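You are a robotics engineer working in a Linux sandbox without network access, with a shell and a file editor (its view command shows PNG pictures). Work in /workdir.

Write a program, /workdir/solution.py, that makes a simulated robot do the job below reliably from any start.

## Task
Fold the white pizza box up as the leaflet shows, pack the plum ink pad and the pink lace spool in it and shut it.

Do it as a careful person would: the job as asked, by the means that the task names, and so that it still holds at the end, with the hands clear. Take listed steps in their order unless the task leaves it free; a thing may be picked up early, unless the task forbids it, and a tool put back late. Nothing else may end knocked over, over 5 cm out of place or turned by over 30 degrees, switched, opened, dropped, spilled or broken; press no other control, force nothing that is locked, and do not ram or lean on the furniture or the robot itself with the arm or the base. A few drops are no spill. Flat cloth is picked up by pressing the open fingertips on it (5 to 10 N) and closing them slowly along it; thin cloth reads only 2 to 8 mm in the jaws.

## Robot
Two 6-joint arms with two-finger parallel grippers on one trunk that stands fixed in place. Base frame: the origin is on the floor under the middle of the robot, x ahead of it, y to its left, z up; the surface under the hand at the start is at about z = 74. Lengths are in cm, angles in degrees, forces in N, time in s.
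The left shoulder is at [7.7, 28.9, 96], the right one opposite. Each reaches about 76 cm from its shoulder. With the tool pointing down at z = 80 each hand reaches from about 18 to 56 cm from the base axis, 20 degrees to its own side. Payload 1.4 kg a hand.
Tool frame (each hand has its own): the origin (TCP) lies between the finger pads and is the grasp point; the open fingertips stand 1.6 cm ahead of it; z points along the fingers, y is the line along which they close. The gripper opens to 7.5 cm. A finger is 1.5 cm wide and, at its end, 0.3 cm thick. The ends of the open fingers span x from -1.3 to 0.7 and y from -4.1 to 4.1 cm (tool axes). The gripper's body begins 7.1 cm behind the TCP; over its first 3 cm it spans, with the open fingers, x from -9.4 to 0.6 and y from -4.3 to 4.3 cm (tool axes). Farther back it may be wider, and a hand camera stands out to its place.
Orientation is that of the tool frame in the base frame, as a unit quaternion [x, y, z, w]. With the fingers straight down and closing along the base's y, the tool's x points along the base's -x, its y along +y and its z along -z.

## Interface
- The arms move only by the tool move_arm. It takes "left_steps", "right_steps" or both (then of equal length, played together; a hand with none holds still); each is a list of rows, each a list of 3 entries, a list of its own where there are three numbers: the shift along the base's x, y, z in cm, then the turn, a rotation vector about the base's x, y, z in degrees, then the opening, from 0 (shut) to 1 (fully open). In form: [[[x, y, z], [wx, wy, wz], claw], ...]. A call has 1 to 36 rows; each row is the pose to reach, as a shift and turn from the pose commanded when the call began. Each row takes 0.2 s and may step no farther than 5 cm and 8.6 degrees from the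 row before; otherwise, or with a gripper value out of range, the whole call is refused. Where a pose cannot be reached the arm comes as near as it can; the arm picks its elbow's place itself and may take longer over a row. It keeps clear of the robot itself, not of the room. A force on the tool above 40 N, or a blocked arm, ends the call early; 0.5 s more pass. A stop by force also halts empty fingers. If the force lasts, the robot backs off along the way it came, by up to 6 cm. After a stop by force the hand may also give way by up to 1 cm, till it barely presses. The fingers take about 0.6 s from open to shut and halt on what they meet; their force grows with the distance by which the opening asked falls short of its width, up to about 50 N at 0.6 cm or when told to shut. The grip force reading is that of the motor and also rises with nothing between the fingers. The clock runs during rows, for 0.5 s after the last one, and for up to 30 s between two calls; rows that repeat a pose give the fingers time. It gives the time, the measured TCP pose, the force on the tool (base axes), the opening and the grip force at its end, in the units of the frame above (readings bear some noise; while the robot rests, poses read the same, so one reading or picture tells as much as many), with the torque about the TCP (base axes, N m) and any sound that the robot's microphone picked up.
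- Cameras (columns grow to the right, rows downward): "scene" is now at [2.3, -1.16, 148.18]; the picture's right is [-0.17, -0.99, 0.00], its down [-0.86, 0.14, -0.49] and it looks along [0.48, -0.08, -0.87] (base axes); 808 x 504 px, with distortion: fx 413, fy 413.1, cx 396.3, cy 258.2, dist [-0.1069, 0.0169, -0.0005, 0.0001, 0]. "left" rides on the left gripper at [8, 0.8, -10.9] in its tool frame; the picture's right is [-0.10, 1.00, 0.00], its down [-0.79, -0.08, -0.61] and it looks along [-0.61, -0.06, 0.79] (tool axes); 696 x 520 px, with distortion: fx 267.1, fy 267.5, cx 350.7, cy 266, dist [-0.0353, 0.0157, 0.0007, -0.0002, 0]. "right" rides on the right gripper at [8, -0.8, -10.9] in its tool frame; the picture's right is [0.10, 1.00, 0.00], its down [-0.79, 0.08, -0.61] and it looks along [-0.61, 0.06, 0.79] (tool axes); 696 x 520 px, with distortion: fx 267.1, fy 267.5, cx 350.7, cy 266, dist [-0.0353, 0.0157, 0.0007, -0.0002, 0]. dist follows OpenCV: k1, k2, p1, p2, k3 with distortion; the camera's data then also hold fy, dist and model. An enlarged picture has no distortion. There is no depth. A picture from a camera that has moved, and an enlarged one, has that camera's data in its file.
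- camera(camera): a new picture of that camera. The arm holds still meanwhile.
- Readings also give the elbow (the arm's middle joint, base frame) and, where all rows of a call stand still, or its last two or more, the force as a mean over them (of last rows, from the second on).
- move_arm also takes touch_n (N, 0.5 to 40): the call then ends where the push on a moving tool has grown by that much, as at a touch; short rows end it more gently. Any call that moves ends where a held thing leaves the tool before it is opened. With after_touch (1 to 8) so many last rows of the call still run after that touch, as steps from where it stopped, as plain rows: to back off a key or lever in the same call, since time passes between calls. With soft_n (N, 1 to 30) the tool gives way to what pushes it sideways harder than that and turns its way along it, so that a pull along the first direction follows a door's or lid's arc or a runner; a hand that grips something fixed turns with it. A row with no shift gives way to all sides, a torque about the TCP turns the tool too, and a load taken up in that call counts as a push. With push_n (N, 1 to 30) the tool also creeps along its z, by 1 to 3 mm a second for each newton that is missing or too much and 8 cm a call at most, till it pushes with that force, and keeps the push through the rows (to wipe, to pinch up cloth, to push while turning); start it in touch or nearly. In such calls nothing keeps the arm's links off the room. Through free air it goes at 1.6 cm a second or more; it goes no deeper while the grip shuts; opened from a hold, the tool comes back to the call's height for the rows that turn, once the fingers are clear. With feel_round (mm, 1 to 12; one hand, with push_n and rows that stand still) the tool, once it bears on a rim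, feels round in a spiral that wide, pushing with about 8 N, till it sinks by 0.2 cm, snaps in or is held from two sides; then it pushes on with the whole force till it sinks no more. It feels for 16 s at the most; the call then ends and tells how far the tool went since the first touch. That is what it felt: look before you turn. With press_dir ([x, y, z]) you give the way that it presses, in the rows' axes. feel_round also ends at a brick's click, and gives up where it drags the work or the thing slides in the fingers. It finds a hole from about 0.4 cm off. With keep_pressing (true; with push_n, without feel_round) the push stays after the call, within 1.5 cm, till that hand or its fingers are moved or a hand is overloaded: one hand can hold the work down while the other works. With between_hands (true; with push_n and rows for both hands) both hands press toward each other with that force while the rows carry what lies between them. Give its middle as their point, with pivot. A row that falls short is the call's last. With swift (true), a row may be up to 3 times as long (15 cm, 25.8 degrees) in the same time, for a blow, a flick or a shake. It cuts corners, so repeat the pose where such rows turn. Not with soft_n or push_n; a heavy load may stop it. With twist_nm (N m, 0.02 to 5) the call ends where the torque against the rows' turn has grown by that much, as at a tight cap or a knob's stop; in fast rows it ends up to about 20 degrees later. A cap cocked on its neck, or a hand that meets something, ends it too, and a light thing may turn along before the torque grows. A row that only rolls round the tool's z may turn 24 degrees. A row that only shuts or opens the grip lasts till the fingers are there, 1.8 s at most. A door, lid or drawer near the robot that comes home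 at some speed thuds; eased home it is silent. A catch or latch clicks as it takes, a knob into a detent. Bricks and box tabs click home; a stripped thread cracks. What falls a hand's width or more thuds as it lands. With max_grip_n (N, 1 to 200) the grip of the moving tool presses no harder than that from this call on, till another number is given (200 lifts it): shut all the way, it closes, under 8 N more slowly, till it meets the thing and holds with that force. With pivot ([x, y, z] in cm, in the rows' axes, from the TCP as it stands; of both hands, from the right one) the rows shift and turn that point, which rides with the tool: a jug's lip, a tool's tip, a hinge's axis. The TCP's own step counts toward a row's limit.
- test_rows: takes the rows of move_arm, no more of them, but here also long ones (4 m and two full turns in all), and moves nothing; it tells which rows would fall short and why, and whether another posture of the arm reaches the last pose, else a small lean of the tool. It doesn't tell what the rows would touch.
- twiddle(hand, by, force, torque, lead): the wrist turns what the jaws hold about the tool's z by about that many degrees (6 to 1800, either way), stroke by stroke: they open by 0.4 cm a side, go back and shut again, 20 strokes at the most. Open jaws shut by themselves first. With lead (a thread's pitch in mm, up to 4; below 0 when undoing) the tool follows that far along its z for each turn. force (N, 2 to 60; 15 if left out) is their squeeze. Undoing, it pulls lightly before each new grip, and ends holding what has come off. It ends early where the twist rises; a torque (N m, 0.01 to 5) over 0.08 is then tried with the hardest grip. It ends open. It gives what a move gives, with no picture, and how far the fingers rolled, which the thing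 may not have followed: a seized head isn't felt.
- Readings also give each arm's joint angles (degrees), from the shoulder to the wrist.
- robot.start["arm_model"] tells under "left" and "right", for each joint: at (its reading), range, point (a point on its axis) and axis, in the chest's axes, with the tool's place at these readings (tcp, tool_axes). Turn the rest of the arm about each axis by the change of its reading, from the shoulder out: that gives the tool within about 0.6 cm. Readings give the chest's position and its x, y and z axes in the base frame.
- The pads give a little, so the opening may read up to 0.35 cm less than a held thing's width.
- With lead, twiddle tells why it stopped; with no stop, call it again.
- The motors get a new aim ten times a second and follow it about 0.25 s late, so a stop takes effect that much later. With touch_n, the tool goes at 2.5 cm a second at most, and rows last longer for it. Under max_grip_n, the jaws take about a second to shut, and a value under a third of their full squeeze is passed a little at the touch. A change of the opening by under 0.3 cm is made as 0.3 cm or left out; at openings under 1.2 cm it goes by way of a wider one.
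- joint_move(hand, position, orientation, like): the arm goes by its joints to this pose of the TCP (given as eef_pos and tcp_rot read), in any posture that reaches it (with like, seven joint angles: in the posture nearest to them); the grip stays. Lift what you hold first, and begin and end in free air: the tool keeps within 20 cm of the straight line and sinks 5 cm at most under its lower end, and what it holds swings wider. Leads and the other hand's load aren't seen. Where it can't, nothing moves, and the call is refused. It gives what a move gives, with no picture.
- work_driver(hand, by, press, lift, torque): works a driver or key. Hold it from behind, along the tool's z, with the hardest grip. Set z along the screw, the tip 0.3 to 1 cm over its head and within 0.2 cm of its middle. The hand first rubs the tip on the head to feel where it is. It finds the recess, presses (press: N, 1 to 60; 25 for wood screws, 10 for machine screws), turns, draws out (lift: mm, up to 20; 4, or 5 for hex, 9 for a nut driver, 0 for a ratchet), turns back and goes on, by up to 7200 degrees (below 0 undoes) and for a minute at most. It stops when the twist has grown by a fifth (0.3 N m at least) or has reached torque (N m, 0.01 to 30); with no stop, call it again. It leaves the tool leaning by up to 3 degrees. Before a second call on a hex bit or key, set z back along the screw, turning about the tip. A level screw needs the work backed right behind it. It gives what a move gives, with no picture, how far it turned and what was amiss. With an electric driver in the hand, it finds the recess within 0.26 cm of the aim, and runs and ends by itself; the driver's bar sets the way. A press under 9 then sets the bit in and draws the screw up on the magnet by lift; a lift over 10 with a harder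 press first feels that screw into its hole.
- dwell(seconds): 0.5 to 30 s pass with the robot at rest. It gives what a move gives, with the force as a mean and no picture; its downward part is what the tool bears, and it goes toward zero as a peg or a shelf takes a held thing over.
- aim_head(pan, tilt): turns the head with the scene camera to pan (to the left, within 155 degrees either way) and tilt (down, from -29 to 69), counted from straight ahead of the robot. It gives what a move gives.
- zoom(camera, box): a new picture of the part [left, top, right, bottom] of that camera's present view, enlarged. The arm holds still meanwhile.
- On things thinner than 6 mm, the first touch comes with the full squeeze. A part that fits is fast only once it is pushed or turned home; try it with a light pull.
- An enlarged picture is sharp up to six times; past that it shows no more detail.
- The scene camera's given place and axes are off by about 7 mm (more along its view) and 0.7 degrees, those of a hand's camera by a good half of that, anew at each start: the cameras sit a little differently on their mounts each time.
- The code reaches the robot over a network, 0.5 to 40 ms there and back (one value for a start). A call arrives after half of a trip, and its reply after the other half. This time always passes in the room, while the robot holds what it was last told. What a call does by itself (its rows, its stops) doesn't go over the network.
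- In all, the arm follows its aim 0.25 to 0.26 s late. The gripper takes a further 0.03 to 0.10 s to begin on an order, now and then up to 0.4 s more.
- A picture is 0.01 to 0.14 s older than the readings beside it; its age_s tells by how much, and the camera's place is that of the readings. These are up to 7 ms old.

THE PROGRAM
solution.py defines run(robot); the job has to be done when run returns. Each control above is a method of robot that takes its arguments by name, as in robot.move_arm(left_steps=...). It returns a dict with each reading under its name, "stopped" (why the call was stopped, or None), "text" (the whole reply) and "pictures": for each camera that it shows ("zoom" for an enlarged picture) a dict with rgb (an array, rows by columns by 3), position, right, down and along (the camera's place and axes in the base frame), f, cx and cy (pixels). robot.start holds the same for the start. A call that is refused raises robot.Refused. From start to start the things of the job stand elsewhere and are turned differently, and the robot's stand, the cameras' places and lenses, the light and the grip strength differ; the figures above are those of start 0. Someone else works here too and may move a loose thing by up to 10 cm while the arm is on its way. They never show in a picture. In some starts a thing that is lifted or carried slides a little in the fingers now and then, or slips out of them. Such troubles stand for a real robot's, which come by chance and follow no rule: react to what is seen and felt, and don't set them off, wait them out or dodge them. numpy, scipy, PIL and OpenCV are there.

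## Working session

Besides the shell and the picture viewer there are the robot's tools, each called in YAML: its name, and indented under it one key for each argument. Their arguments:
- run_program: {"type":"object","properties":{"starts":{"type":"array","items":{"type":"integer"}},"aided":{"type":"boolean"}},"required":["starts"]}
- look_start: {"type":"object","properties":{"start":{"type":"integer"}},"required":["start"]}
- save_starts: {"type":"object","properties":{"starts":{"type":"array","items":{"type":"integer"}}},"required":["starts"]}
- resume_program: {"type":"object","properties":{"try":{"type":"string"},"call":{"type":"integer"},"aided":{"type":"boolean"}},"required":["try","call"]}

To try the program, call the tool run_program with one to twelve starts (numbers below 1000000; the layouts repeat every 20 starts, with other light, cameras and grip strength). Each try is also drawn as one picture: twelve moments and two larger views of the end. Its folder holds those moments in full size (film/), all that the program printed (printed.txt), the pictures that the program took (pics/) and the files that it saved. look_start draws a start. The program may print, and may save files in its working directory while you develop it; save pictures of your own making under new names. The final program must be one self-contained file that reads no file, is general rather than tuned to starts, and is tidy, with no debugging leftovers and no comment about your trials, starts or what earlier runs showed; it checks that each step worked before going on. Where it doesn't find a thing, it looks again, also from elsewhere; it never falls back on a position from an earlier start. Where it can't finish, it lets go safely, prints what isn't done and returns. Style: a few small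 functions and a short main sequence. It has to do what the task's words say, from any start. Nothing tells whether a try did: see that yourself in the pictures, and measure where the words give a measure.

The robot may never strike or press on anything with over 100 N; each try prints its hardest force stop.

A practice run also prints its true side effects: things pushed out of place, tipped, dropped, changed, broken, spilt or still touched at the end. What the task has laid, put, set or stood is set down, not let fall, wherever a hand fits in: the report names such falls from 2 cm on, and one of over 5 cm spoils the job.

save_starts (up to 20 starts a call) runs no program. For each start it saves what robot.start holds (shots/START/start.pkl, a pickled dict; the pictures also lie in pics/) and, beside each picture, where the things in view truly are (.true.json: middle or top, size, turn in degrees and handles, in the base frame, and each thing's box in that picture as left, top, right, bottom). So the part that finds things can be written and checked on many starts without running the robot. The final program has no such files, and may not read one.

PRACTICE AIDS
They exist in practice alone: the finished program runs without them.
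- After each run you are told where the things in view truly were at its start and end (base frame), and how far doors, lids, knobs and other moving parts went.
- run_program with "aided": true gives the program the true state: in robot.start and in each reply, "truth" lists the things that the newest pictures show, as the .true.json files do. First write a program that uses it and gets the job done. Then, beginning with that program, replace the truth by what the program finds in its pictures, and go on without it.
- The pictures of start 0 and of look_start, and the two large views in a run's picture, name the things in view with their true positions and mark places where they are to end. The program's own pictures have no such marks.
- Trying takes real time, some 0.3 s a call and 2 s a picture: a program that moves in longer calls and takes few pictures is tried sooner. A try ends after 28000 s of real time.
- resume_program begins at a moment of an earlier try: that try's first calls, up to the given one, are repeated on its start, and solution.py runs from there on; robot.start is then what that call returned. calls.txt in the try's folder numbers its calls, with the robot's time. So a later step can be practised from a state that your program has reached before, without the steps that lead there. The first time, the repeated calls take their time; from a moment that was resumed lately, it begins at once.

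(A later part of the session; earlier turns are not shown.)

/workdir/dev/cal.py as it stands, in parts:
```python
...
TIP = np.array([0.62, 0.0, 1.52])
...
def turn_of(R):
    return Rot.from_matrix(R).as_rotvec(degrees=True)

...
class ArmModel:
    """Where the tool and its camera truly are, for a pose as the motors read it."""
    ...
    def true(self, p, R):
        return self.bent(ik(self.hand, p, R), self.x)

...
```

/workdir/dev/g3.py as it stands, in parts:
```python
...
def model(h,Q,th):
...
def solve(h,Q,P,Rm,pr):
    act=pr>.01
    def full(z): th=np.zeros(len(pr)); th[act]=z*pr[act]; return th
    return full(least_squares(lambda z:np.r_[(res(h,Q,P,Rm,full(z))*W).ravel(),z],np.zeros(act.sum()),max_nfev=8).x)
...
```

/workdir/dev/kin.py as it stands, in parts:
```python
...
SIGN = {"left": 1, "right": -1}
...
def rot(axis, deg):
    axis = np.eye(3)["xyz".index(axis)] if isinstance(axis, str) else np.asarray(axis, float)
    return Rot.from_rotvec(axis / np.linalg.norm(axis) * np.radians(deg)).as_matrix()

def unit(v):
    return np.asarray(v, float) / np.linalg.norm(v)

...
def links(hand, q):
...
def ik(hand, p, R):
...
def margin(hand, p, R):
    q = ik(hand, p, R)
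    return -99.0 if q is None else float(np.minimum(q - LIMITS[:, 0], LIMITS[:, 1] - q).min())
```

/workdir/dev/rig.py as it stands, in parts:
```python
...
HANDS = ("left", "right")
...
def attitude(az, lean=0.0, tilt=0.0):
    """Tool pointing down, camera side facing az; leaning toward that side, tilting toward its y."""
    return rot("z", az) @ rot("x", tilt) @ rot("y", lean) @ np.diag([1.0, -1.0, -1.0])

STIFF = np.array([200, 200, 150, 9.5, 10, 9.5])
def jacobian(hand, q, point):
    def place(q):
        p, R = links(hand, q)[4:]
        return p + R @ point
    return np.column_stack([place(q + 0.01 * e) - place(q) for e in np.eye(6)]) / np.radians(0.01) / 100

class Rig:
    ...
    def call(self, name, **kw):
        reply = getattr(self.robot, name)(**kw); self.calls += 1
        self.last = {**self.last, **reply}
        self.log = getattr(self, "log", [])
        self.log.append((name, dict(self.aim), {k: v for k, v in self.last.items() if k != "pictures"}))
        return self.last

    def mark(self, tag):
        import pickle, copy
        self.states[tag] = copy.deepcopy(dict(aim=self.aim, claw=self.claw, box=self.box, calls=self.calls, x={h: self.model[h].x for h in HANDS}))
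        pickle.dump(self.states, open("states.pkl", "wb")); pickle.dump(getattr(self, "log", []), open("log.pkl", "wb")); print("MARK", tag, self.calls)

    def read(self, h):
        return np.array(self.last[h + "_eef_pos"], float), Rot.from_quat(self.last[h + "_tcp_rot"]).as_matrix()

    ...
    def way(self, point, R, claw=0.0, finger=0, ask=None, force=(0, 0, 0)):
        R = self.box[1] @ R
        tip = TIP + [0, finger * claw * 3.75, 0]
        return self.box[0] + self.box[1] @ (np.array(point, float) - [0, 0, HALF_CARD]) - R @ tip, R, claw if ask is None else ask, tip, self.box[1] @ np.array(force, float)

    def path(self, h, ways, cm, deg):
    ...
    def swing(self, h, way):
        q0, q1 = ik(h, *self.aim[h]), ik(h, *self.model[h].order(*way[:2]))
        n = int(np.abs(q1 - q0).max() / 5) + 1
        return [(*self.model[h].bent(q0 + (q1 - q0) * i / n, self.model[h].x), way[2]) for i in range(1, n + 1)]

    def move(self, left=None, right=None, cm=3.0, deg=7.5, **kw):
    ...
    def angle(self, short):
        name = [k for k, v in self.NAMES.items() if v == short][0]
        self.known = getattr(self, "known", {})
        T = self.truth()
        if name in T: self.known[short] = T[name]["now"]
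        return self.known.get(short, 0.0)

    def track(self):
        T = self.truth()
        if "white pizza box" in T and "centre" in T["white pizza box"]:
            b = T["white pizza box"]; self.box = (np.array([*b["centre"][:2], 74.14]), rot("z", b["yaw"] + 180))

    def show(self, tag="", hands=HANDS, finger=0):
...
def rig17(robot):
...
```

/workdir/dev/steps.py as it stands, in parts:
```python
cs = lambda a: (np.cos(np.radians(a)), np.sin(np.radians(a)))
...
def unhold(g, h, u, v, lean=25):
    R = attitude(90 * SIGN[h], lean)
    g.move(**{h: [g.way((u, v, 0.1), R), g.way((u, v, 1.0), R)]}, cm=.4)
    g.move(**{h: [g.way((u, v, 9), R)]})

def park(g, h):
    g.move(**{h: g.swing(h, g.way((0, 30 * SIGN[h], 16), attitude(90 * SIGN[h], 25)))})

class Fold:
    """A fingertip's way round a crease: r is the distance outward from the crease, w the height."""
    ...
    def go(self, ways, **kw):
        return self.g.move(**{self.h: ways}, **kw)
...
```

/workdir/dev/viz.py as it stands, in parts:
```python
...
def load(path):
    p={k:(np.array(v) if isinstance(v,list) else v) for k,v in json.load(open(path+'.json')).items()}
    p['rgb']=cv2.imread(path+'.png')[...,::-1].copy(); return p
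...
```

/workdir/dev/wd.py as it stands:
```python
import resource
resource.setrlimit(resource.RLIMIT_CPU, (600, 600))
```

```bash
cd /workdir
cat > dev/e15.py <<'EOF'
def run(robot):
    g = rig17(robot); g.track()
    def at(theta, lean, claw, r=(2.6, 2.8), F=0):
        c, s = cs(theta)
        u, w = r[0] * c - r[1] * s, r[0] * s + r[1] * c
        return g.way((8.65 + u, 7.58, w + .14), attitude(180, lean), claw)
    g.move(left=[at(42, 43, 0)] * 2 + [at(42, 43, .8)] * 6, max_grip_n=15); g.show("open", ["left"])
    g.move(left=[g.way((9, 7.58, 8), attitude(180, 20), .8)]); g.show("away", ["left"])
    g.track()
    R = attitude(-90, 25)
    g.move(right=[g.way((2, -6.5, 0), R), g.way((2, -6.5, 1), R), g.way((-5, -4, 1), R), g.way((-5, -4, 0), R), g.way((-5, -4, .2), R, force=(3, 0, -25))], cm=.6); g.track()
    f = Fold(g, "left", (8.65, 2), (1, 0), 4.8, 90, 25, "far")
    a0 = g.angle("far")
    arc = lambda a, d=.9, N=3: f.way(4.8 * cs(a)[0] + .14, 4.8 * cs(a)[1] - d, 5, 3, N=N)
    f.go([f.way(6, 8, 5), f.way(6, 4.8 * cs(a0)[1] - .9, 5)]); f.show("at")
    f.go([arc(a, N=5) for a in (a0, 30, 45)], cm=.5); f.show("45")
    f.go([arc(a, N=4) for a in (60, 75, 92)], cm=.5); f.show("92")
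    g.mark("up")
    for dwell in (0, 15, 30, 30, 60):
        for k in range(0, dwell, 30): g.call("dwell", seconds=min(30, dwell))
        g.show(f"held {dwell}", ["left"], 1)
        f.go([arc(a, N=0) for a in (75, 60)] + [f.way(5.5, 3, 6)], cm=1); g.show("free", [])
        g.call("dwell", seconds=5); g.show("free 5 s", [])
        f.go([arc(a, N=4) for a in (60, 75, 92)], cm=.7)
    g.mark("end")
EOF
timeout 120 python3 dev/mk.py e15.py 022_start17 up
```

```text
resume call 25
dry ok, rows 204 worst margins {'left': (36.2, [33.0, 20.0, 139.0, -22.0, 108.0, 26.0]), 'right': (60.2, [48.0, 38.0, 115.0, 16.0, 79.0, -37.0])}
```

resume_program:
  try: "022_start17"
  call: 25
  aided: true

```text
start 17: the program ran to its end; ended at 242 s after 26 calls; force stops 0; side effects: kit box is still touched; kit box left side is still touched; picture: runs/023_start17/film.png
truly, at the start (base frame, cm): white pizza box middle [36.2, 5.1, 74.1], turned 178.0 degrees; plum ink pad middle [47.3, 34.3, 74.8], turned -69.0 degrees; white pizza box inside top [36.2, 4.9, 74.3], turned 178.0 degrees; pink lace spool middle [47.8, -30.7, 74.9], turned -83.0 degrees; white pizza box wall top middle [36.7, 18.2, 74.1], turned to -0.0 degrees (shut 90.0, open 0.0); white pizza box front wall middle [36.6, 15.4, 74.1], turned to -0.0 degrees (shut 90.0, open 0.0); white pizza box inner wall middle [36.8, 20.9, 74.1], turned to 0.0 degrees (shut 90.0, open 0.0); white pizza box lid middle [35.5, -15.0, 74.1], turned to 0.0 degrees (shut 90.0, open 0.0); white pizza box back wall middle [35.8, -5.2, 74.1], turned to -0.0 degrees (shut 90.0, open 0.0); white pizza box right lid wing middle [25.4, -14.9, 74.1], turned to 0.0 degrees (shut 90.0, open 0.0); white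 pizza box right back ear middle [24.8, -4.8, 74.1], turned to 0.0 degrees (shut 90.0, open 0.0); white pizza box right front ear middle [25.5, 16.0, 74.1], turned to -0.0 degrees (shut 90.0, open 0.0); white pizza box left front ear middle [47.6, 15.2, 74.1], turned to -0.0 degrees (shut 90.0, open 0.0); white pizza box lid flap middle [35.1, -24.3, 74.1], turned to 0.0 degrees (shut 90.0, open 0.0); white pizza box left lid wing middle [45.5, -15.7, 74.1], turned to 0.0 degrees (shut 90.0, open 0.0); white pizza box left back ear middle [46.9, -5.6, 74.1], turned to 0.0 degrees (shut 90.0, open 0.0)
truly, at the end (base frame, cm): white pizza box middle [35.2, 5.1, 74.1], turned -177.0 degrees; plum ink pad middle [47.3, 34.3, 74.8], turned -69.0 degrees; white pizza box inside top [35.2, 4.9, 74.3], turned -177.0 degrees; pink lace spool middle [47.8, -30.7, 74.9], turned -83.0 degrees; white pizza box left side middle [45.6, 5.6, 75.8], turned to 42.7 degrees (shut 90.0, open 0.0); white pizza box left front ear middle [43.6, 14.9, 77.5], turned to 51.3 degrees (shut 90.0, open 0.0); white pizza box right side middle [24.1, 4.6, 74.2], turned to 0.0 degrees (shut 90.0, open 0.0); white pizza box back wall middle [35.7, -5.2, 74.2], turned to 0.1 degrees (shut 90.0, open 0.0); white pizza box right back ear middle [24.7, -5.7, 74.2], turned to 1.1 degrees (shut 90.0, open 0.0); white pizza box left back ear middle [46.1, -4.6, 75.8], turned to 0.3 degrees (shut 90.0, open 0.0); white pizza box front wall middle [34.7, 15.4, 74.2], turned to 0.1 degrees (shut 90.0, open 0.0); white pizza box wall top middle [34.5, 18.2, 74.2], turned to -0.1 degrees (shut 90.0, open 0.0); white pizza box right front ear middle [23.6, 15.0, 74.2], turned to 0.1 degrees (shut 90.0, open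 0.0); white pizza box inner wall middle [34.4, 20.8, 74.2], turned to -0.0 degrees (shut 90.0, open 0.0); white pizza box lid middle [36.2, -15.0, 74.2], turned to -0.1 degrees (shut 90.0, open 0.0); white pizza box right lid wing middle [26.2, -15.8, 74.2], turned to -0.0 degrees (shut 90.0, open 0.0)
truly, parts that move: white pizza box wall top turns from 90 (shut) to 0 (open) degrees: -0 at the start, -0.1 to -0 on the way, -0.1 at the end; white pizza box front wall turns from 90 (shut) to 0 (open) degrees: -0 at the start, -0 to 0.1 on the way, 0.1 at the end; white pizza box inner wall turns from 90 (shut) to 0 (open) degrees: 0 at the start, 0 to 0 on the way, -0 at the end; white pizza box lid turns from 90 (shut) to 0 (open) degrees: 0 at the start, -0.1 to 0 on the way, -0.1 at the end; white pizza box back wall turns from 90 (shut) to 0 (open) degrees: -0 at the start, -0 to 1.2 on the way, 0.1 at the end; white pizza box right lid wing turns from 90 (shut) to 0 (open) degrees: 0 at the start, 0 to 0 on the way, -0 at the end; white pizza box right back ear turns from 90 (shut) to 0 (open) degrees: 0 at the start, 0 to 1.2 on the way, 1.1 at the end; white pizza box right front ear turns from 90 (shut) to 0 (open) degrees: -0 at the start, -0 to 0.1 on the way, 0.1 at the end
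Be=1
STOPPED None ['left hand out of reach, approached as far as the arm can: row 1 (row 1: the arm would meet the other arm; short by 0.9 cm and 0.0 degrees)']
free#32 box[0. 0. -0.] 2 t0 far=41 fFe=51 nBe=1
free 5 s#33 box[0. 0. -0.] 2 t0 far=41 fFe=51 nBe=1
STOPPED None ['left hand out of reach, approached as far as the arm can: row 1 (row 1: the arm would meet the other arm; short by 0.6 cm and 1.0 degrees)']
held 15#35 L[11.9 2.23 1.85] e[-0. 0. 0.] F[7 0 -1] w5.2 g4 box[0. 0. -0.] 2 t0 far=42 fFe=51 nBe=1
STOPPED None ['left hand out of reach, approached as far as the arm can: row 1 (row 1: the arm would meet the other arm; short by 0.9 cm and 0.0 degrees)']
free#36 box[0. 0. -0.] 2 t0 far=42 fFe=51 nBe=1
free 5 s#37 box[0. 0. -0.] 2 t0 far=42 fFe=51 nBe=1
STOPPED None ['left hand out of reach, approached as far as the arm can: row 1 (row 1: the arm would meet the other arm; short by 0.6 cm and 1.0 degrees)']
held 30#39 L[11.79 2.29 1.88] e[-0.1 0.1 0. ] F[6 1 0] w5.2 g3 box[0. 0. -0.] 3 t0 far=43 fFe=51 nBe=1
STOPPED None ['left hand out of reach, approached as far as the arm can: row 1 (row 1: the arm would meet the other arm; short by 0.9 cm and 0.0 degrees)']
free#40 box[0. 0. -0.] 3 t0 far=43 fFe=51 nBe=1
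free 5 s#41 box[0. 0. -0.] 3 t0 far=43 fFe=51 nBe=1
STOPPED None ['left hand out of reach, approached as far as the arm can: row 1 (row 1: the arm would meet the other arm; short by 0.6 cm and 1.0 degrees)']
held 30#43 L[11.76 2.33 1.87] e[-0. 0. -0.] F[5 1 1] w5.1 g3 box[-0.1 0. -0. ] 3 t0 far=43 fFe=51 nBe=1
STOPPED None ['left hand out of reach, approached as far as the arm can: row 1 (row 1: the arm would meet the other arm; short by 0.9 cm and 1.0 degrees)']
free#44 box[-0.1 0. -0. ] 3 t0 far=43 fFe=51 nBe=1
free 5 s#45 box[-0.1 0. -0. ] 3 t0 far=43 fFe=51 nBe=1
STOPPED None ['left hand out of reach, approached as far as the arm can: row 1 (row 1: the arm would meet the other arm; short by 0.7 cm and 1.0 degrees)']
held 60#48 L[11.74 2.36 1.86] e[-0. 0. -0.] F[6 2 1] w5.1 g3 box[-0.1 0. -0. ] 3 t0 far=43 fFe=51 nBe=1
STOPPED None ['left hand out of reach, approached as far as the arm can: row 1 (row 1: the arm would meet the other arm; short by 0.9 cm and 1.0 degrees)']
free#49 box[-0.1 0. -0. ] 3 t0 far=43 fFe=51 nBe=1
free 5 s#50 box[-0.1 0. -0. ] 3 t0 far=43 fFe=51 nBe=1
STOPPED None ['left hand out of reach, approached as far as the arm can: row 1 (row 1: the arm would meet the other arm; short by 0.6 cm and 1.0 degrees)']
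MARK end 51
```

```bash
cd /workdir; cut -c1-150 runs/023_start17/printed.txt | grep -v STOPPED | head -6
cat > dev/e16.py <<'EOF'
def run(robot):
    import pickle
    g = rig17(robot); g.track()
    f = Fold(g, "left", (11.0, 7.58), (0, 1), 5.95, 180, 15, "fFe")
    mid = lambda claw, w=2.94: g.way((11.25, 7.58, w), attitude(180, 5), claw)
    arc = lambda a, d=.8: f.way(5.95 * cs(a)[0] + .14, 5.95 * cs(a)[1] - d, 4.5, 3, N=.8)
    for dwell in (15, 30, 60):
        for k in range(0, dwell, 30): g.call("dwell", seconds=min(30, dwell))
        g.show(f"held {dwell}", ["left"])
        f.go([mid(.6)] * 3 + [f.way(6.5, 3.0, 4.5)], cm=1.5); g.show("free", [])
        g.call("dwell", seconds=5); g.show("free 5 s", [])
        f.go([arc(60), arc(75), arc(88, 1.5), arc(88, 3), mid(.25), mid(.1)] + [mid(0)] * 4, cm=1, max_grip_n=15)
    f.go([mid(.6)] * 3 + [f.way(6.5, 3.0, 4.5), f.way(6.5, 9, 4.5)], cm=1.5)
    unhold(g, "right", 2, -6.5); park(g, "left"); park(g, "right")
    rng = np.random.default_rng(0); out = []
    def pose(h):
        az = rng.choice([90 * SIGN[h], 180, rng.uniform(45, 315)], p=[.5, .3, .2])
        return attitude(az, rng.uniform(-15, 50), rng.choice([0, rng.uniform(-45, 45)]))
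    for _ in range(4000):
        RL, RR = pose("left"), pose("right")
        c = np.array([rng.uniform(32, 44), rng.uniform(-4, 6), 82])
        d = np.array([*cs(90 + rng.uniform(-100, 100)), 0]); dz = np.array([0, 0, rng.uniform(-4, 4)])
        P = {"left": [(c + d * s / 2 + dz, RL) for s in np.linspace(27, 0, 35)], "right": [(c - d * s / 2, RR) for s in np.linspace(27, 0, 35)]}
        if min(margin(h, *P[h][k]) for h in HANDS for k in (0, 17, -1)) < 3 or min((P[h][0][0] + P[h][0][1] @ [-4.4, 0, -8])[0] for h in HANDS) < 26: continue
        claw = {h: float(rng.choice([0, 1])) for h in HANDS}
        rows = {h + "_steps": [[(p - g.aim[h][0]).tolist(), turn_of(R @ g.aim[h][1].T).tolist(), claw[h]] for p, R in P[h]] for h in HANDS}
        try: text = robot.test_rows(**rows)["text"]
        except robot.Refused as e: text = "REFUSED " + str(e)
        out.append((P, claw, text))
        if len(out) >= 400: break
    pickle.dump(out, open("coll.pkl", "wb")); print(len(out))
EOF
timeout 120 python3 dev/mk.py e16.py 022_start17 gripped
```

```text
open#26 L[8.69 7.53 3.9 ] e[-0. -0.1 -0.1] F[0 2 0] w6.0 g0 box[0. 0. -0.] 2 t0 far=18 fFe=62 nBe=1
away#27 L[9.11 7.61 8.05] e[0.1 0. 0.1] F[-4 2 0] w6.0 g0 box[0. 0. -0.] 2 t0 far=18 fFe=51 nBe=1
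at#29 L[14.61 2.07 0.73] e[-0.1 0.1 0.1] F[-2 1 2] w5.1 g0 box[0. 0. -0.] 2 t0 far=18 fFe=51 nBe=1
45#30 L[11.96 2.21 1.79] e[0. 0. 0.] F[9 0 0] w5.2 g3 box[0. 0. -0.] 2 t0 far=41 fFe=51 nBe=1
92#31 L[11.96 2.21 1.79] e[0. 0. 0.] F[9 1 -1] w5.2 g3 box[0. 0. -0.] 2 t0 far=41 fFe=51 nBe=1
MARK up 31
resume call 17
dry ok, rows 145 worst margins {'left': (8.3, [-18.0, 9.0, 108.0, 65.0, 65.0, -110.0]), 'right': (28.0, [3.0, 6.0, 112.0, 60.0, 64.0, -83.0])}
```

resume_program:
  try: "022_start17"
  call: 17
  aided: true

```text
start 17: the program ran to its end; ended at 217 s after 418 calls; force stops 0; side effects: none; picture: runs/024_start17/film.png
truly, at the start (base frame, cm): white pizza box middle [36.2, 5.1, 74.1], turned 178.0 degrees; plum ink pad middle [47.3, 34.3, 74.8], turned -69.0 degrees; white pizza box inside top [36.2, 4.9, 74.3], turned 178.0 degrees; pink lace spool middle [47.8, -30.7, 74.9], turned -83.0 degrees; white pizza box wall top middle [36.7, 18.2, 74.1], turned to -0.0 degrees (shut 90.0, open 0.0); white pizza box front wall middle [36.6, 15.4, 74.1], turned to -0.0 degrees (shut 90.0, open 0.0); white pizza box inner wall middle [36.8, 20.9, 74.1], turned to 0.0 degrees (shut 90.0, open 0.0); white pizza box lid middle [35.5, -15.0, 74.1], turned to 0.0 degrees (shut 90.0, open 0.0); white pizza box back wall middle [35.8, -5.2, 74.1], turned to -0.0 degrees (shut 90.0, open 0.0); white pizza box right lid wing middle [25.4, -14.9, 74.1], turned to 0.0 degrees (shut 90.0, open 0.0); white pizza box right back ear middle [24.8, -4.8, 74.1], turned to 0.0 degrees (shut 90.0, open 0.0); white pizza box right front ear middle [25.5, 16.0, 74.1], turned to -0.0 degrees (shut 90.0, open 0.0); white pizza box left front ear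 middle [47.6, 15.2, 74.1], turned to -0.0 degrees (shut 90.0, open 0.0); white pizza box lid flap middle [35.1, -24.3, 74.1], turned to 0.0 degrees (shut 90.0, open 0.0); white pizza box left lid wing middle [45.5, -15.7, 74.1], turned to 0.0 degrees (shut 90.0, open 0.0); white pizza box left back ear middle [46.9, -5.6, 74.1], turned to 0.0 degrees (shut 90.0, open 0.0)
truly, at the end (base frame, cm): white pizza box middle [36.2, 5.2, 74.2], turned 178.0 degrees; plum ink pad middle [47.3, 34.3, 74.8], turned -69.0 degrees; white pizza box inside top [36.2, 5.0, 74.3], turned 178.0 degrees; pink lace spool middle [47.8, -30.7, 74.9], turned -83.0 degrees; white pizza box lid flap middle [35.2, -24.3, 74.1], turned to 0.0 degrees (shut 90.0, open 0.0); white pizza box lid middle [35.6, -14.9, 74.2], turned to -0.0 degrees (shut 90.0, open 0.0); white pizza box left lid wing middle [45.6, -15.6, 74.2], turned to 0.0 degrees (shut 90.0, open 0.0); white pizza box inner wall middle [36.8, 20.9, 74.1], turned to 0.0 degrees (shut 90.0, open 0.0); white pizza box right lid wing middle [25.5, -14.9, 74.2], turned to -0.0 degrees (shut 90.0, open 0.0); white pizza box wall top middle [36.7, 18.3, 74.1], turned to 0.0 degrees (shut 90.0, open 0.0); white pizza box front wall middle [36.6, 15.5, 74.2], turned to -0.0 degrees (shut 90.0, open 0.0); white pizza box back wall middle [35.9, -5.1, 74.2], turned to 0.0 degrees (shut 90.0, open 0.0); white pizza box left front ear middle [47.6, 14.2, 76.5], turned to 51.9 degrees (shut 90.0, open 0.0); white pizza box right front ear middle [25.6, 16.1, 74.2], turned to -0.0 degrees (shut 90.0, open 0.0); white pizza box left back ear middle [46.9, -5.5, 74.2], turned to 0.1 degrees (shut 90.0, open 0.0); white pizza box right back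 ear middle [24.9, -4.7, 74.2], turned to 0.1 degrees (shut 90.0, open 0.0)
truly, parts that move: white pizza box wall top turns from 90 (shut) to 0 (open) degrees: -0 at the start, -0 to -0 on the way, 0 at the end; white pizza box front wall turns from 90 (shut) to 0 (open) degrees: -0 at the start, -0 to -0 on the way, -0 at the end; white pizza box inner wall turns from 90 (shut) to 0 (open) degrees: 0 at the start, 0 to 0 on the way, 0 at the end; white pizza box lid turns from 90 (shut) to 0 (open) degrees: 0 at the start, 0 to 0 on the way, -0 at the end; white pizza box back wall turns from 90 (shut) to 0 (open) degrees: -0 at the start, -0 to 0.1 on the way, 0 at the end; white pizza box right lid wing turns from 90 (shut) to 0 (open) degrees: 0 at the start, 0 to 0 on the way, -0 at the end; white pizza box right back ear turns from 90 (shut) to 0 (open) degrees: 0 at the start, 0 to 0.1 on the way, 0.1 at the end; white pizza box right front ear turns from 90 (shut) to 0 (open) degrees: -0 at the start, -0 to -0 on the way, -0 at the end
held 15#18 L[11.2 7.49 2.92] e[-0.1 -0.1 -0. ] F[5 -2 1] w0.2 g18 box[0. 0. -0.] -2 t0 fFe=90
free#19 box[0. 0. -0.] -2 t0 fFe=52
free 5 s#20 box[-0. 0.1 -0. ] -2 t0 fFe=52
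held 30#22 L[11.25 7.63 3.01] e[-0. 0.1 0.1] F[1 0 -1] w0.2 g20 box[-0. 0.1 -0. ] -2 t0 fFe=90
free#23 box[-0. 0.1 -0. ] -2 t0 fFe=51
free 5 s#24 box[-0. 0.1 -0. ] -2 t0 fFe=51
held 60#27 L[11.24 7.57 2.99] e[-0. -0. 0.1] F[0 1 0] w0.2 g19 box[-0. 0.1 -0. ] -2 t0 fFe=90
free#28 box[-0. 0.1 -0. ] -2 t0 fFe=52
free 5 s#29 box[-0. 0.1 -0. ] -2 t0 fFe=52
400
```

```bash
cd /workdir
cat > /tmp/w.py <<'EOF'
import sys; sys.path.insert(0,'/workdir/dev')
exec(''.join(open('/workdir/dev/'+f).read()+'\n' for f in ['kin.py','boxm.py','cal.py','rig.py']))
import pickle
log=pickle.load(open('/workdir/runs/022_start17/log.pkl','rb'))
st=pickle.load(open('/workdir/runs/022_start17/states.pkl','rb'))['up']
m=ArmModel('left'); m.x=st['x']['left']
for name,aim,r in log[-9:]:
    p,R=np.array(r['left_eef_pos']),Rot.from_quat(r['left_tcp_rot']).as_matrix()
    q=ik('left',p,R); qa=ik('left',*aim['left'])
    tau=STIFF*np.radians(qa-q)
    J=np.zeros((6,6)); J[:3]=jacobian('left',q,np.zeros(3))
    J[3:]=np.column_stack([turn_of(links('left',q+.01*e)[5]@R.T)/.01 for e in np.eye(6)])
    W=np.linalg.solve(J.T,tau)
    T={x['name']:x for x in (r['truth']['things'] if isinstance(r['truth'],dict) else r['truth'])}
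    s=T.get('white pizza box left side')
    pt=m.true(p,R)[0]
    if s:
        M=W[3:]+np.cross((pt-s['pivot'])/100,W[:3])
        print(s['now'],'F',W[:3],'M crease',round(M@s['axis'],3),'dq',qa-q)
c=pickle.load(open('/workdir/runs/024_start17/coll.pkl','rb'))
for P,claw,t in c[:3]: print(t[:700]); print()
EOF
python3 /tmp/w.py
```

```text
-0.0 F [-7.66  3.68 -0.04] M crease 2.306 dq [-0.08 -0.2   0.3  -0.37  0.05  0.11]
3.7 F [-2.58  1.19  3.09] M crease 0.273 dq [-0.02 -0.28  0.05  3.06 -0.49  0.32]
7.5 F [ 0.58 -1.65  3.53] M crease -1.131 dq [ 0.15 -0.12 -0.02  5.23 -0.94  0.48]
13.5 F [-5.5  -0.44  2.65] M crease 0.472 dq [ 0.32 -0.13  0.38  5.4  -1.3   0.23]
20.3 F [ 0.95 -4.17  3.92] M crease -1.745 dq [ 0.38  0.   -0.05  6.42 -1.98 -0.43]
26.6 F [-10.73   2.68   4.37] M crease 1.347 dq [ 0.37 -0.3   0.76  5.8  -2.6  -0.99]
34.0 F [-5.94  0.67  1.91] M crease 0.025 dq [ 0.32  0.08  0.68  6.51 -3.1  -0.99]
40.7 F [ 0.79  0.   -1.27] M crease -1.357 dq [ 0.04  0.44  0.48  7.3  -3.87 -0.92]
42.5 F [ 1.05 -1.17 -5.05] M crease -0.764 dq [ 0.13  0.68  0.59  7.1  -3.82 -0.76]
every row is in reach

left hand would fall short: row 1, 2, 3, 4, 5, 6, 7, 8, 9, 10, 11, 12, 13, 14, 15, 16 (row 1: the arm would meet the robot's body; short by 0.7 cm and 2.0 degrees; another posture of the arm reaches the last pose)
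right hand would fall short: row 15 (row 15: the arm would meet the other arm; short by 0.5 cm and 0.0 degrees; another posture of the arm reaches the last pose)

every row is in reach
```

```bash
cd /workdir; cat > /tmp/c.py <<'EOF'
import sys; sys.path.insert(0,'/workdir/dev')
exec(''.join(open('/workdir/dev/'+f).read()+'\n' for f in ['kin.py','boxm.py','cal.py','rig.py']))
import pickle,re,collections
c=pickle.load(open('/workdir/runs/024_start17/coll.pkl','rb'))
cnt=collections.Counter()
for P,claw,t in c:
    key=tuple(re.findall(r"row \d+: ([^;]*);",t)) or t[:40]
    cnt[key]+=1
for k,v in cnt.most_common(): print(v,k)
n=0
for P,claw,t in c:
    if 'other arm' in t and 'body' not in t and n<4: print(t[:500]); n+=1
EOF
python3 /tmp/c.py
```

```text
303 every row is in reach
64 ('the arm would meet the other arm',)
26 ("the arm would meet the robot's body",)
5 ('the arm would meet the other arm', 'the arm would meet the other arm')
1 ("the arm would meet the robot's body", 'the arm would meet the other arm')
1 ('the arm would meet the other arm', "the arm would meet the robot's body")
left hand would fall short: row 19 (row 19: the arm would meet the other arm; short by 0.3 cm and 0.0 degrees; another posture of the arm reaches the last pose)
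right hand would fall short: row 1, 2 (row 1: the arm would meet the other arm; short by 1.1 cm and 3.0 degrees; another posture of the arm reaches the last pose)
left hand would fall short: row 22 (row 22: the arm would meet the other arm; short by 0.4 cm and 0.0 degrees; another posture of the arm reaches the last pose)
right hand would fall short: row 4 (row 4: the arm would meet the other arm; short by 0.4 cm and 0.0 degrees; another posture of the arm reaches the last pose)
```

```bash
cd /workdir; cat > dev/e17.py <<'EOF'
def run(robot):
    import pickle
    g = rig17(robot)
    rng = np.random.default_rng(1); out = []
    def pose(h):
        az = rng.choice([90 * SIGN[h], 180, rng.uniform(45, 315)], p=[.5, .3, .2])
        return attitude(az, rng.uniform(-15, 50), rng.choice([0, rng.uniform(-45, 45)]))
    poses = [((0, -3), -90, 25, 0, 0), ((-5, 0), -90, 45, 0, 0), ((3, 0), -90, 0, 0, 1), ((0, 0), 180, 15, 0, 0), ((3, 0), 180, 10, 40, 1), ((2, 2), -90, 25, 35, 1), ((2, 0), -90, 25, -30, 0), ((2, 0), 225, 20, 0, 0), ((4, 0), 180, 40, 0, 1), ((0, -3), -90, 25, 0, 1)]
    for uv, az, lean, tilt, cl in poses:
        w = g.way((*uv, 12), attitude(az, lean, tilt), cl)
        g.move(right=g.swing("right", w) + [w] * 2)
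        other = g.read("right"); n = 0
        for _ in range(600):
            RL = pose("left")
            d = np.array([*cs(90 + rng.uniform(-115, 115)), 0]); c = other[0] + [0, 0, rng.uniform(-6, 5)]
            P = [(c + d * s, RL) for s in np.linspace(25.5, 0, 35)]
            P = [x for x in P if margin("left", *x) > 3 and (x[0] + x[1] @ [-4.4, 0, -8])[0] > 26]
            if len(P) < 22 or np.linalg.norm(P[0][0] - c) < 15 or np.linalg.norm(P[-1][0] - c) > 1: continue
            claw = float(rng.choice([0, 1]))
            rows = [[(p - g.aim["left"][0]).tolist(), turn_of(R @ g.aim["left"][1].T).tolist(), claw] for p, R in P]
            try: text = robot.test_rows(left_steps=rows)["text"]
            except robot.Refused as e: text = "REFUSED " + str(e)
            out.append((other, cl, P, claw, text)); n += 1
            if n >= 45: break
    pickle.dump(out, open("coll.pkl", "wb")); print(len(out))
EOF
timeout 120 python3 dev/mk.py e17.py 006_start17 ready
```

```text
resume call 4Traceback (most recent call last):
  File "/workdir/dev/mk.py", line 34, in <module>
    with contextlib.redirect_stdout(io.StringIO()): G['run'](f)
                                                    ~~~~~~~~^^^
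  File "<string>", line 466, in run
  File "<string>", line 319, in swing
  File "<string>", line 207, in order
  File "<string>", line 201, in true
  File "<string>", line 193, in bent
TypeError: 'NoneType' object is not subscriptable
```

```bash
cd /workdir; sed -i 's/w = g.way((\*uv, 12), attitude(az, lean, tilt), cl)/w = g.way((uv[0] - 3, uv[1] - 5, 9), attitude(az, lean, tilt), cl)/' dev/e17.py; timeout 120 python3 dev/mk.py e17.py 006_start17 ready
```

```text
resume call 4Traceback (most recent call last):
  File "/workdir/dev/mk.py", line 34, in <module>
    with contextlib.redirect_stdout(io.StringIO()): G['run'](f)
                                                    ~~~~~~~~^^^
  File "<string>", line 466, in run
  File "<string>", line 319, in swing
  File "<string>", line 207, in order
  File "<string>", line 201, in true
  File "<string>", line 193, in bent
TypeError: 'NoneType' object is not subscriptable
```

```bash
cd /workdir; cat > /tmp/k.py <<'EOF'
exec(''.join(open('/workdir/dev/'+f).read()+'\n' for f in ['kin.py','boxm.py','cal.py','rig.py']))
poses = [((0, -3), -90, 25, 0, 0), ((-5, 0), -90, 45, 0, 0), ((3, 0), -90, 0, 0, 1), ((0, 0), 180, 15, 0, 0), ((3, 0), 180, 10, 40, 1), ((2, 2), -90, 25, 35, 1), ((2, 0), -90, 25, -30, 0), ((2, 0), 225, 20, 0, 0), ((4, 0), 180, 40, 0, 1), ((0, -3), -90, 25, 0, 1)]
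for uv,az,l,t,c in poses:
    R=attitude(az,l,t); print(uv,az,l,t,margin('right',np.array([33.2+uv[0],uv[1],83])-R@TIP,R), R[:,2])
EOF
python3 /tmp/k.py
```

```text
(0, -3) -90 25 0 56.96464158200851 [-0.    0.42 -0.91]
(-5, 0) -90 45 0 41.64675533708643 [-0.    0.71 -0.71]
(3, 0) -90 0 0 23.618543515368316 [ 0.  0. -1.]
(0, 0) 180 15 0 43.76916616145546 [ 0.26 -0.   -0.97]
(3, 0) 180 10 40 -99.0 [ 0.17 -0.63 -0.75]
(2, 2) -90 25 35 48.47585653176641 [ 0.52  0.42 -0.74]
(2, 0) -90 25 -30 13.898910021992563 [-0.45  0.42 -0.78]
(2, 0) 225 20 0 55.965360497647296 [ 0.24  0.24 -0.94]
(4, 0) 180 40 0 57.534994962812064 [ 0.64 -0.   -0.77]
(0, -3) -90 25 0 56.96464158200851 [-0.    0.42 -0.91]
```

```bash
cd /workdir; sed -i 's/((3, 0), 180, 10, 40, 1)/((3, 0), 180, 10, -40, 1)/' dev/e17.py; timeout 120 python3 dev/mk.py e17.py 006_start17 ready
```

```text
resume call 4
dry ok, rows 150 worst margins {'left': (99,), 'right': (15.6, [34.0, 53.0, 63.0, 72.0, 51.0, -49.0])}
```

resume_program:
  try: "006_start17"
  call: 4

```text
start 17: the program ran to its end; ended at 56 s after 460 calls; force stops 0; side effects: none; picture: runs/025_start17/film.png
truly, at the start (base frame, cm): white pizza box middle [36.2, 5.1, 74.1], turned 178.0 degrees; plum ink pad middle [47.3, 34.3, 74.8], turned -69.0 degrees; white pizza box inside top [36.2, 4.9, 74.3], turned 178.0 degrees; pink lace spool middle [47.8, -30.7, 74.9], turned -83.0 degrees; white pizza box wall top middle [36.7, 18.2, 74.1], turned to -0.0 degrees (shut 90.0, open 0.0); white pizza box front wall middle [36.6, 15.4, 74.1], turned to -0.0 degrees (shut 90.0, open 0.0); white pizza box inner wall middle [36.8, 20.9, 74.1], turned to 0.0 degrees (shut 90.0, open 0.0); white pizza box lid middle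 [35.5, -15.0, 74.1], turned to 0.0 degrees (shut 90.0, open 0.0); white pizza box back wall middle [35.8, -5.2, 74.1], turned to -0.0 degrees (shut 90.0, open 0.0); white pizza box right lid wing middle [25.4, -14.9, 74.1], turned to 0.0 degrees (shut 90.0, open 0.0); white pizza box right back ear middle [24.8, -4.8, 74.1], turned to 0.0 degrees (shut 90.0, open 0.0); white pizza box right front ear middle [25.5, 16.0, 74.1], turned to -0.0 degrees (shut 90.0, open 0.0); white pizza box left front ear middle [47.6, 15.2, 74.1], turned to -0.0 degrees (shut 90.0, open 0.0); white pizza box lid flap middle [35.1, -24.3, 74.1], turned to 0.0 degrees (shut 90.0, open 0.0); white pizza box left lid wing middle [45.5, -15.7, 74.1], turned to 0.0 degrees (shut 90.0, open 0.0); white pizza box left back ear middle [46.9, -5.6, 74.1], turned to 0.0 degrees (shut 90.0, open 0.0)
truly, at the end (base frame, cm): white pizza box middle [36.2, 5.1, 74.1], turned 178.0 degrees; plum ink pad middle [47.3, 34.3, 74.8], turned -69.0 degrees; white pizza box inside top [36.2, 4.9, 74.3], turned 178.0 degrees; pink lace spool middle [47.8, -30.7, 74.9], turned -83.0 degrees; white pizza box back wall middle [35.8, -5.2, 74.1], turned to -0.0 degrees (shut 90.0, open 0.0); white pizza box right back ear middle [24.8, -4.8, 74.1], turned to 0.0 degrees (shut 90.0, open 0.0); white pizza box right side middle [25.1, 5.5, 74.1], turned to 0.0 degrees (shut 90.0, open 0.0); white pizza box lid middle [35.5, -15.0, 74.1], turned to 0.0 degrees (shut 90.0, open 0.0); white pizza box left back ear middle [46.9, -5.6, 74.1], turned to 0.0 degrees (shut 90.0, open 0.0); white pizza box right lid wing middle [25.4, -14.9, 74.1], turned to 0.0 degrees (shut 90.0, open 0.0); white pizza box left side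 middle [47.3, 4.7, 74.1], turned to 0.0 degrees (shut 90.0, open 0.0); white pizza box left lid wing middle [45.5, -15.7, 74.1], turned to 0.0 degrees (shut 90.0, open 0.0); white pizza box front wall middle [36.6, 15.4, 74.1], turned to -0.0 degrees (shut 90.0, open 0.0); white pizza box inner wall middle [36.8, 20.9, 74.1], turned to 0.0 degrees (shut 90.0, open 0.0); white pizza box right front ear middle [25.5, 16.0, 74.1], turned to -0.0 degrees (shut 90.0, open 0.0); white pizza box wall top middle [36.7, 18.2, 74.1], turned to -0.0 degrees (shut 90.0, open 0.0)
truly, parts that move: white pizza box wall top turns from 90 (shut) to 0 (open) degrees: -0 at the start, -0 to -0 on the way, -0 at the end; white pizza box front wall turns from 90 (shut) to 0 (open) degrees: -0 at the start, -0 to -0 on the way, -0 at the end; white pizza box inner wall turns from 90 (shut) to 0 (open) degrees: 0 at the start, 0 to 0 on the way, 0 at the end; white pizza box lid turns from 90 (shut) to 0 (open) degrees: 0 at the start, 0 to 0 on the way, 0 at the end; white pizza box back wall turns from 90 (shut) to 0 (open) degrees: -0 at the start, -0 to -0 on the way, -0 at the end; white pizza box right lid wing turns from 90 (shut) to 0 (open) degrees: 0 at the start, 0 to 0 on the way, 0 at the end; white pizza box right back ear turns from 90 (shut) to 0 (open) degrees: 0 at the start, 0 to 0 on the way, 0 at the end; white pizza box right front ear turns from 90 (shut) to 0 (open) degrees: -0 at the start, -0 to -0 on the way, -0 at the end
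450
```

```bash
cd /workdir; cat > /tmp/c.py <<'EOF'
exec(''.join(open('/workdir/dev/'+f).read()+'\n' for f in ['kin.py','boxm.py','cal.py','rig.py']))
import pickle,re,collections
c=pickle.load(open('/workdir/runs/025_start17/coll.pkl','rb'))
D=[]
for other,cl,P,claw,t in c:
    m=re.search(r"\(row (\d+): the arm would meet the other arm; short by ([\d.]+) cm",t)
    if not m or int(m[1])<2: continue
    k=int(m[1])-1; d=unit(P[k-1][0]-P[k][0]); p=P[k][0]+d*min(float(m[2]),1.2)
    D.append((p,P[k][1],claw,other[0],other[1],cl))
print(len(D))
pl=np.array([d[0] for d in D]); RL=np.array([d[1] for d in D]); pr=np.array([d[3] for d in D]); RR=np.array([d[4] for d in D])
cl=np.array([d[2] for d in D]); cr=np.array([d[5] for d in D])
LL=np.array([links('left',ik('left',d[0],d[1]))[:4] for d in D]); LR=np.array([links('right',ik('right',d[3],d[4]))[:4] for d in D])
def spheres(x,p,R,claw,L,s):
    S=[];r=[]
    for a in x[:-5].reshape(-1,4):
        for sy in (1,-1): S.append(p+R@np.array([a[0],sy*a[1],a[2]])); r.append(a[3])
    for sy in (1,-1): S.append(p+np.einsum('nij,nj->ni',R,np.c_[0*claw,sy*3.75*claw,0*claw+.5])); r.append(x[-5])
    S+= [L[:,3],L[:,2],(L[:,3]+L[:,2])/2]; r+=[x[-4],x[-3],x[-2]]
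    for t in (.15,.3,.5): S.append(L[:,2]+(L[:,1]-L[:,2])*t); r.append(x[-1])
    return np.stack(S,1),np.array(r)
def res(x,beta=None):
    A,r=spheres(x,pl,RL,cl,LL,1); B,_=spheres(x,pr,RR,cr,LR,-1)
    d=(np.linalg.norm(A[:,:,None]-B[:,None],axis=3)-r[:,None]-r[None]).reshape(len(A),-1)
    return d.min(1)
best=None; rng=np.random.default_rng(0)
for trial in range(8):
    x0=np.r_[np.array([[-8,3,-7,3],[-1,3,-7,3],[-4.4,0,-11,5],[8,.5,-11,3],[-4,1,-3,2.5],[3,0,-12,2.5]]).ravel(),1.5,5,5,5,4.5]
    x0=x0+rng.normal(size=len(x0))*(.7 if trial else 0)
    r=least_squares(lambda x:np.r_[res(x),.03*(x-x0)],x0,loss='soft_l1',f_scale=.3,max_nfev=60)
    if best is None or r.cost<best.cost: best=r
    print(round(r.cost,1),np.percentile(abs(res(r.x)),[50,90,99]))
print(best.x[:-5].reshape(-1,4),best.x[-5:]); print(np.percentile(res(best.x),[1,5,25,75,95,99]))
np.save('/tmp/coll.npy',best.x)
EOF
timeout 500 python3 /tmp/c.py
```

```text
344
94.7 [0.93 2.28 5.38]
46.1 [0.44 1.39 3.16]
47.0 [0.43 1.47 3.25]
46.1 [0.41 1.31 3.89]
77.1 [0.72 1.85 5.25]
44.0 [0.39 1.28 3.7 ]
50.9 [0.51 1.39 3.66]
54.7 [0.48 1.61 3.68]
[[ -5.65   5.19  -1.84   1.11]
 [ -1.02   1.18  -6.41  -0.08]
 [ -7.61  -1.61  -8.93   0.64]
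 [ 12.29   3.27 -11.39  -2.62]
 [ -6.54   1.03   0.23   0.82]
 [  2.6   -3.31  -6.25   0.68]] [0.27 6.69 3.46 7.04 5.44]
[-3.4  -1.28 -0.39  0.39  1.25  1.99]
```

```bash
cd /workdir; cat >> /tmp/c.py <<'EOF'
EOF
sed -i '/^def spheres/,$d' /tmp/c.py; cat >> /tmp/c.py <<'EOF'
def chain(x,p,R,L):
    T=lambda v:p+R@np.array(v)
    segs=[(L[:,1],L[:,2],x[0]),(L[:,2],L[:,3],x[1]),(L[:,3],T([x[2],0,x[3]]),x[4]),(T([x[5],0,x[6]]),T([x[7],0,x[8]]),x[9]),(T([x[10],0,x[11]]),T([x[12],0,x[13]]),x[14])]
    t=np.linspace(0,1,9)[None,:,None]
    return np.concatenate([a[:,None]+(b-a)[:,None]*t for a,b,r in segs],1),np.repeat([s[2] for s in segs],9)
def dist(x):
    A,r=chain(x,pl,RL,LL); B,_=chain(x,pr,RR,LR)
    return (np.linalg.norm(A[:,:,None]-B[:,None],axis=3)-r[:,None]-r[None]).reshape(len(A),-1)
res=lambda x:dist(x).min(1)
best=None; rng=np.random.default_rng(0)
for trial in range(10):
    x0=np.r_[5,6,-4.4,-8,6,-4.4,-6,0,0,2,0,-12,8,-11,2.]
    x0=x0+rng.normal(size=len(x0))*(1 if trial else 0)
    r=least_squares(lambda x:np.r_[res(x),.03*(x-x0)],x0,loss='soft_l1',f_scale=.3,max_nfev=50)
    if best is None or r.cost<best.cost: best=r
    print(round(r.cost,1),np.percentile(abs(res(r.x)),[50,90,99]))
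print(best.x); e=res(best.x); print(np.percentile(e,[1,5,25,75,95,99]))
k=dist(best.x).argmin(1); print(collections.Counter(zip(k//45//9,k%45//9)))
for a in (0,1):
  for b in (0,1): print(a,b,np.percentile(e[(cl==a)&(cr==b)],[10,50,90]))
key=np.round(RR[:,:,2].sum(1)+cr,2)
for u in np.unique(key): print(u,np.percentile(e[key==u],[10,50,90]))
EOF
timeout 550 python3 /tmp/c.py
```

```text
344
65.3 [0.57 1.8  4.31]
66.2 [0.57 1.78 5.2 ]
65.2 [0.58 1.74 5.2 ]
66.4 [0.57 1.78 5.12]
67.3 [0.67 1.8  4.67]
68.4 [0.59 1.82 5.18]
69.4 [0.62 1.82 5.1 ]
68.5 [0.6  1.82 5.09]
67.2 [0.6  1.76 5.36]
65.8 [0.57 1.8  4.47]
[  4.49   6.92   0.65 -10.64   3.01  -6.47  -4.61   0.05   2.01   0.58  -3.72  -8.52  11.83   2.29   0.64]
[-3.98 -1.46 -0.58  0.58  1.8   4.83]
Counter({(np.int64(1), np.int64(1)): 270, (np.int64(3), np.int64(3)): 23, (np.int64(1), np.int64(3)): 14, (np.int64(3), np.int64(1)): 8, (np.int64(0), np.int64(1)): 8, (np.int64(4), np.int64(4)): 6, (np.int64(4), np.int64(3)): 5, (np.int64(2), np.int64(1)): 5, (np.int64(2), np.int64(3)): 2, (np.int64(1), np.int64(2)): 2, (np.int64(3), np.int64(2)): 1})
0 0 [-1.07 -0.03  1.22]
0 1 [-1.12 -0.05  1.17]
1 0 [-1.06 -0.09  1.01]
1 1 [-0.94  0.14  1.73]
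-0.77 [-1.79 -0.71  0.63]
-0.74 [-0.72  0.04  1.28]
-0.47 [-0.72  0.06  1.27]
-0.0 [-1.38  0.08  1.59]
0.02 [-1.06 -0.17  0.57]
0.54 [-0.56  0.1   0.93]
0.83 [-1.31 -0.    1.21]
1.07 [-0.66  0.17  1.34]
1.18 [-1.87 -0.16  1.97]
```

```bash
cd /workdir; sed -i '/^def chain/,$d' /tmp/c.py; cat >> /tmp/c.py <<'EOF'
def frames(h,p,R):
    q=ik(h,p,R); s=SIGN[h]; L=links(h,q); Rb=rot('z',-s*q[0])
    return [(L[3],R),(L[3],Rb@rot('y',q[1]+q[2]+q[3]-180)),(L[2],Rb@rot('y',q[1]+q[2]-90))]
FL=[frames('left',d[0],d[1]) for d in D]; FR=[frames('right',d[3],d[4]) for d in D]
arr=lambda F:(np.array([[f[0] for f in x] for x in F]),np.array([[f[1] for f in x] for x in F]))
FL,FR=arr(FL),arr(FR)
init=[(0,4.4,0,17,1),(0,0,0,12,3),(0,-3,3,10,2),(0,-3,-3,10,2),(0,3,3,10,2),(0,3,-3,10,2),(0,12.4,0,5.7,3),(0,0,0,5,4),(1,3,0,0,5),(1,-3,0,0,5),(1,0,0,4,5),(2,0,2,0,5),(2,0,-2,0,5),(2,-6,0,0,4.5),(2,-13,0,-1,4.5)]
fi=np.array([i[0] for i in init]); X0=np.array([i[1:] for i in init],float)
def dist(x):
    x=x.reshape(-1,4)
    A=FL[0][:,fi]+np.einsum('nkij,kj->nki',FL[1][:,fi],x[:,:3]); B=FR[0][:,fi]+np.einsum('nkij,kj->nki',FR[1][:,fi],x[:,:3])
    return (np.linalg.norm(A[:,:,None]-B[:,None],axis=3)-x[:,3][:,None]-x[:,3][None]).reshape(len(A),-1)
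res=lambda x:dist(x).min(1)
best=None; rng=np.random.default_rng(0)
for trial in range(10):
    x0=X0.ravel()+rng.normal(size=X0.size)*(.7 if trial else 0)
    r=least_squares(lambda x:np.r_[res(x),.08*(x-X0.ravel())],x0,loss='soft_l1',f_scale=.3,max_nfev=60)
    if best is None or r.cost<best.cost: best=r
    print(round(r.cost,1),np.percentile(abs(res(r.x)),[50,90,99]))
print(np.c_[fi,best.x.reshape(-1,4)].round(1).tolist()); e=res(best.x); print(np.percentile(e,[1,5,25,75,95,99]))
k=dist(best.x).argmin(1); print(collections.Counter((k//len(fi)).tolist()+(k%len(fi)).tolist()))
np.save('/workdir/dev/coll.npy',np.c_[fi,best.x.reshape(-1,4)])
EOF
timeout 550 python3 /tmp/c.py
```

```text
344
23.6 [0.29 0.76 1.77]
23.9 [0.26 0.83 1.87]
20.2 [0.23 0.79 1.55]
20.4 [0.24 0.79 1.61]
24.1 [0.27 0.77 1.75]
32.3 [0.33 1.01 2.36]
24.9 [0.27 0.85 1.59]
22.7 [0.27 0.82 1.71]
21.8 [0.24 0.81 1.78]
19.7 [0.23 0.72 1.53]
[[0.0, 3.8, 1.3, 19.3, 1.1], [0.0, -0.3, -2.8, 13.3, 0.7], [0.0, -3.6, 5.5, 10.2, 0.8], [0.0, -3.4, -3.2, 8.3, 1.6], [0.0, 1.4, 3.5, 10.1, 0.8], [0.0, 3.1, -3.0, 10.4, 0.2], [0.0, 13.4, 0.9, 5.1, 0.9], [0.0, 0.8, -1.8, 3.0, 1.8], [1.0, 7.7, 3.4, -1.7, 0.6], [1.0, 0.2, 0.2, -0.0, 4.3], [1.0, 5.0, 0.2, 0.6, 4.4], [2.0, 0.6, 2.4, 0.4, 3.6], [2.0, 0.1, -1.2, -1.1, 4.5], [2.0, -4.9, 0.4, -1.8, 4.2], [2.0, -13.5, 0.2, -1.2, 3.9]]
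[-1.07 -0.62 -0.23  0.22  0.82  1.53]
Counter({10: 292, 3: 77, 12: 71, 8: 64, 9: 40, 2: 39, 0: 26, 1: 19, 13: 18, 7: 12, 4: 11, 11: 9, 6: 8, 5: 2})
```

```bash
cd /workdir
cat > dev/e18.py <<'EOF'
def run(robot):
    import pickle
    g = rig17(robot)
    rng = np.random.default_rng(2); out = []
    for _ in range(8000):
        R = attitude(rng.choice([90, 180, 0, rng.uniform(0, 270)]), rng.uniform(-30, 50), rng.choice([0, rng.uniform(-65, 65)]))
        if R[2, 2] > -.4: continue
        c = np.array([0, rng.uniform(-8, 22), rng.uniform(75.5, 84)])
        P = [(c + [x, 0, 0], R) for x in np.linspace(38, 12.5, 35)]
        P = [x for x in P if margin("left", *x) > 2]
        if len(P) < 22 or P[-1][0][0] > 19: continue
        rows = [[(p - g.aim["left"][0]).tolist(), turn_of(R @ g.aim["left"][1].T).tolist(), 1.0] for p, R in P]
        try: text = robot.test_rows(left_steps=rows)["text"]
        except robot.Refused as e: text = "REFUSED " + str(e)
        out.append((P, text))
        if len(out) >= 400: break
    pickle.dump(out, open("body.pkl", "wb")); print(len(out))
EOF
timeout 120 python3 dev/mk.py e18.py 006_start17 ready
```

```text
resume call 4
dry ok, rows 0 worst margins {'left': (99,), 'right': (99,)}
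```

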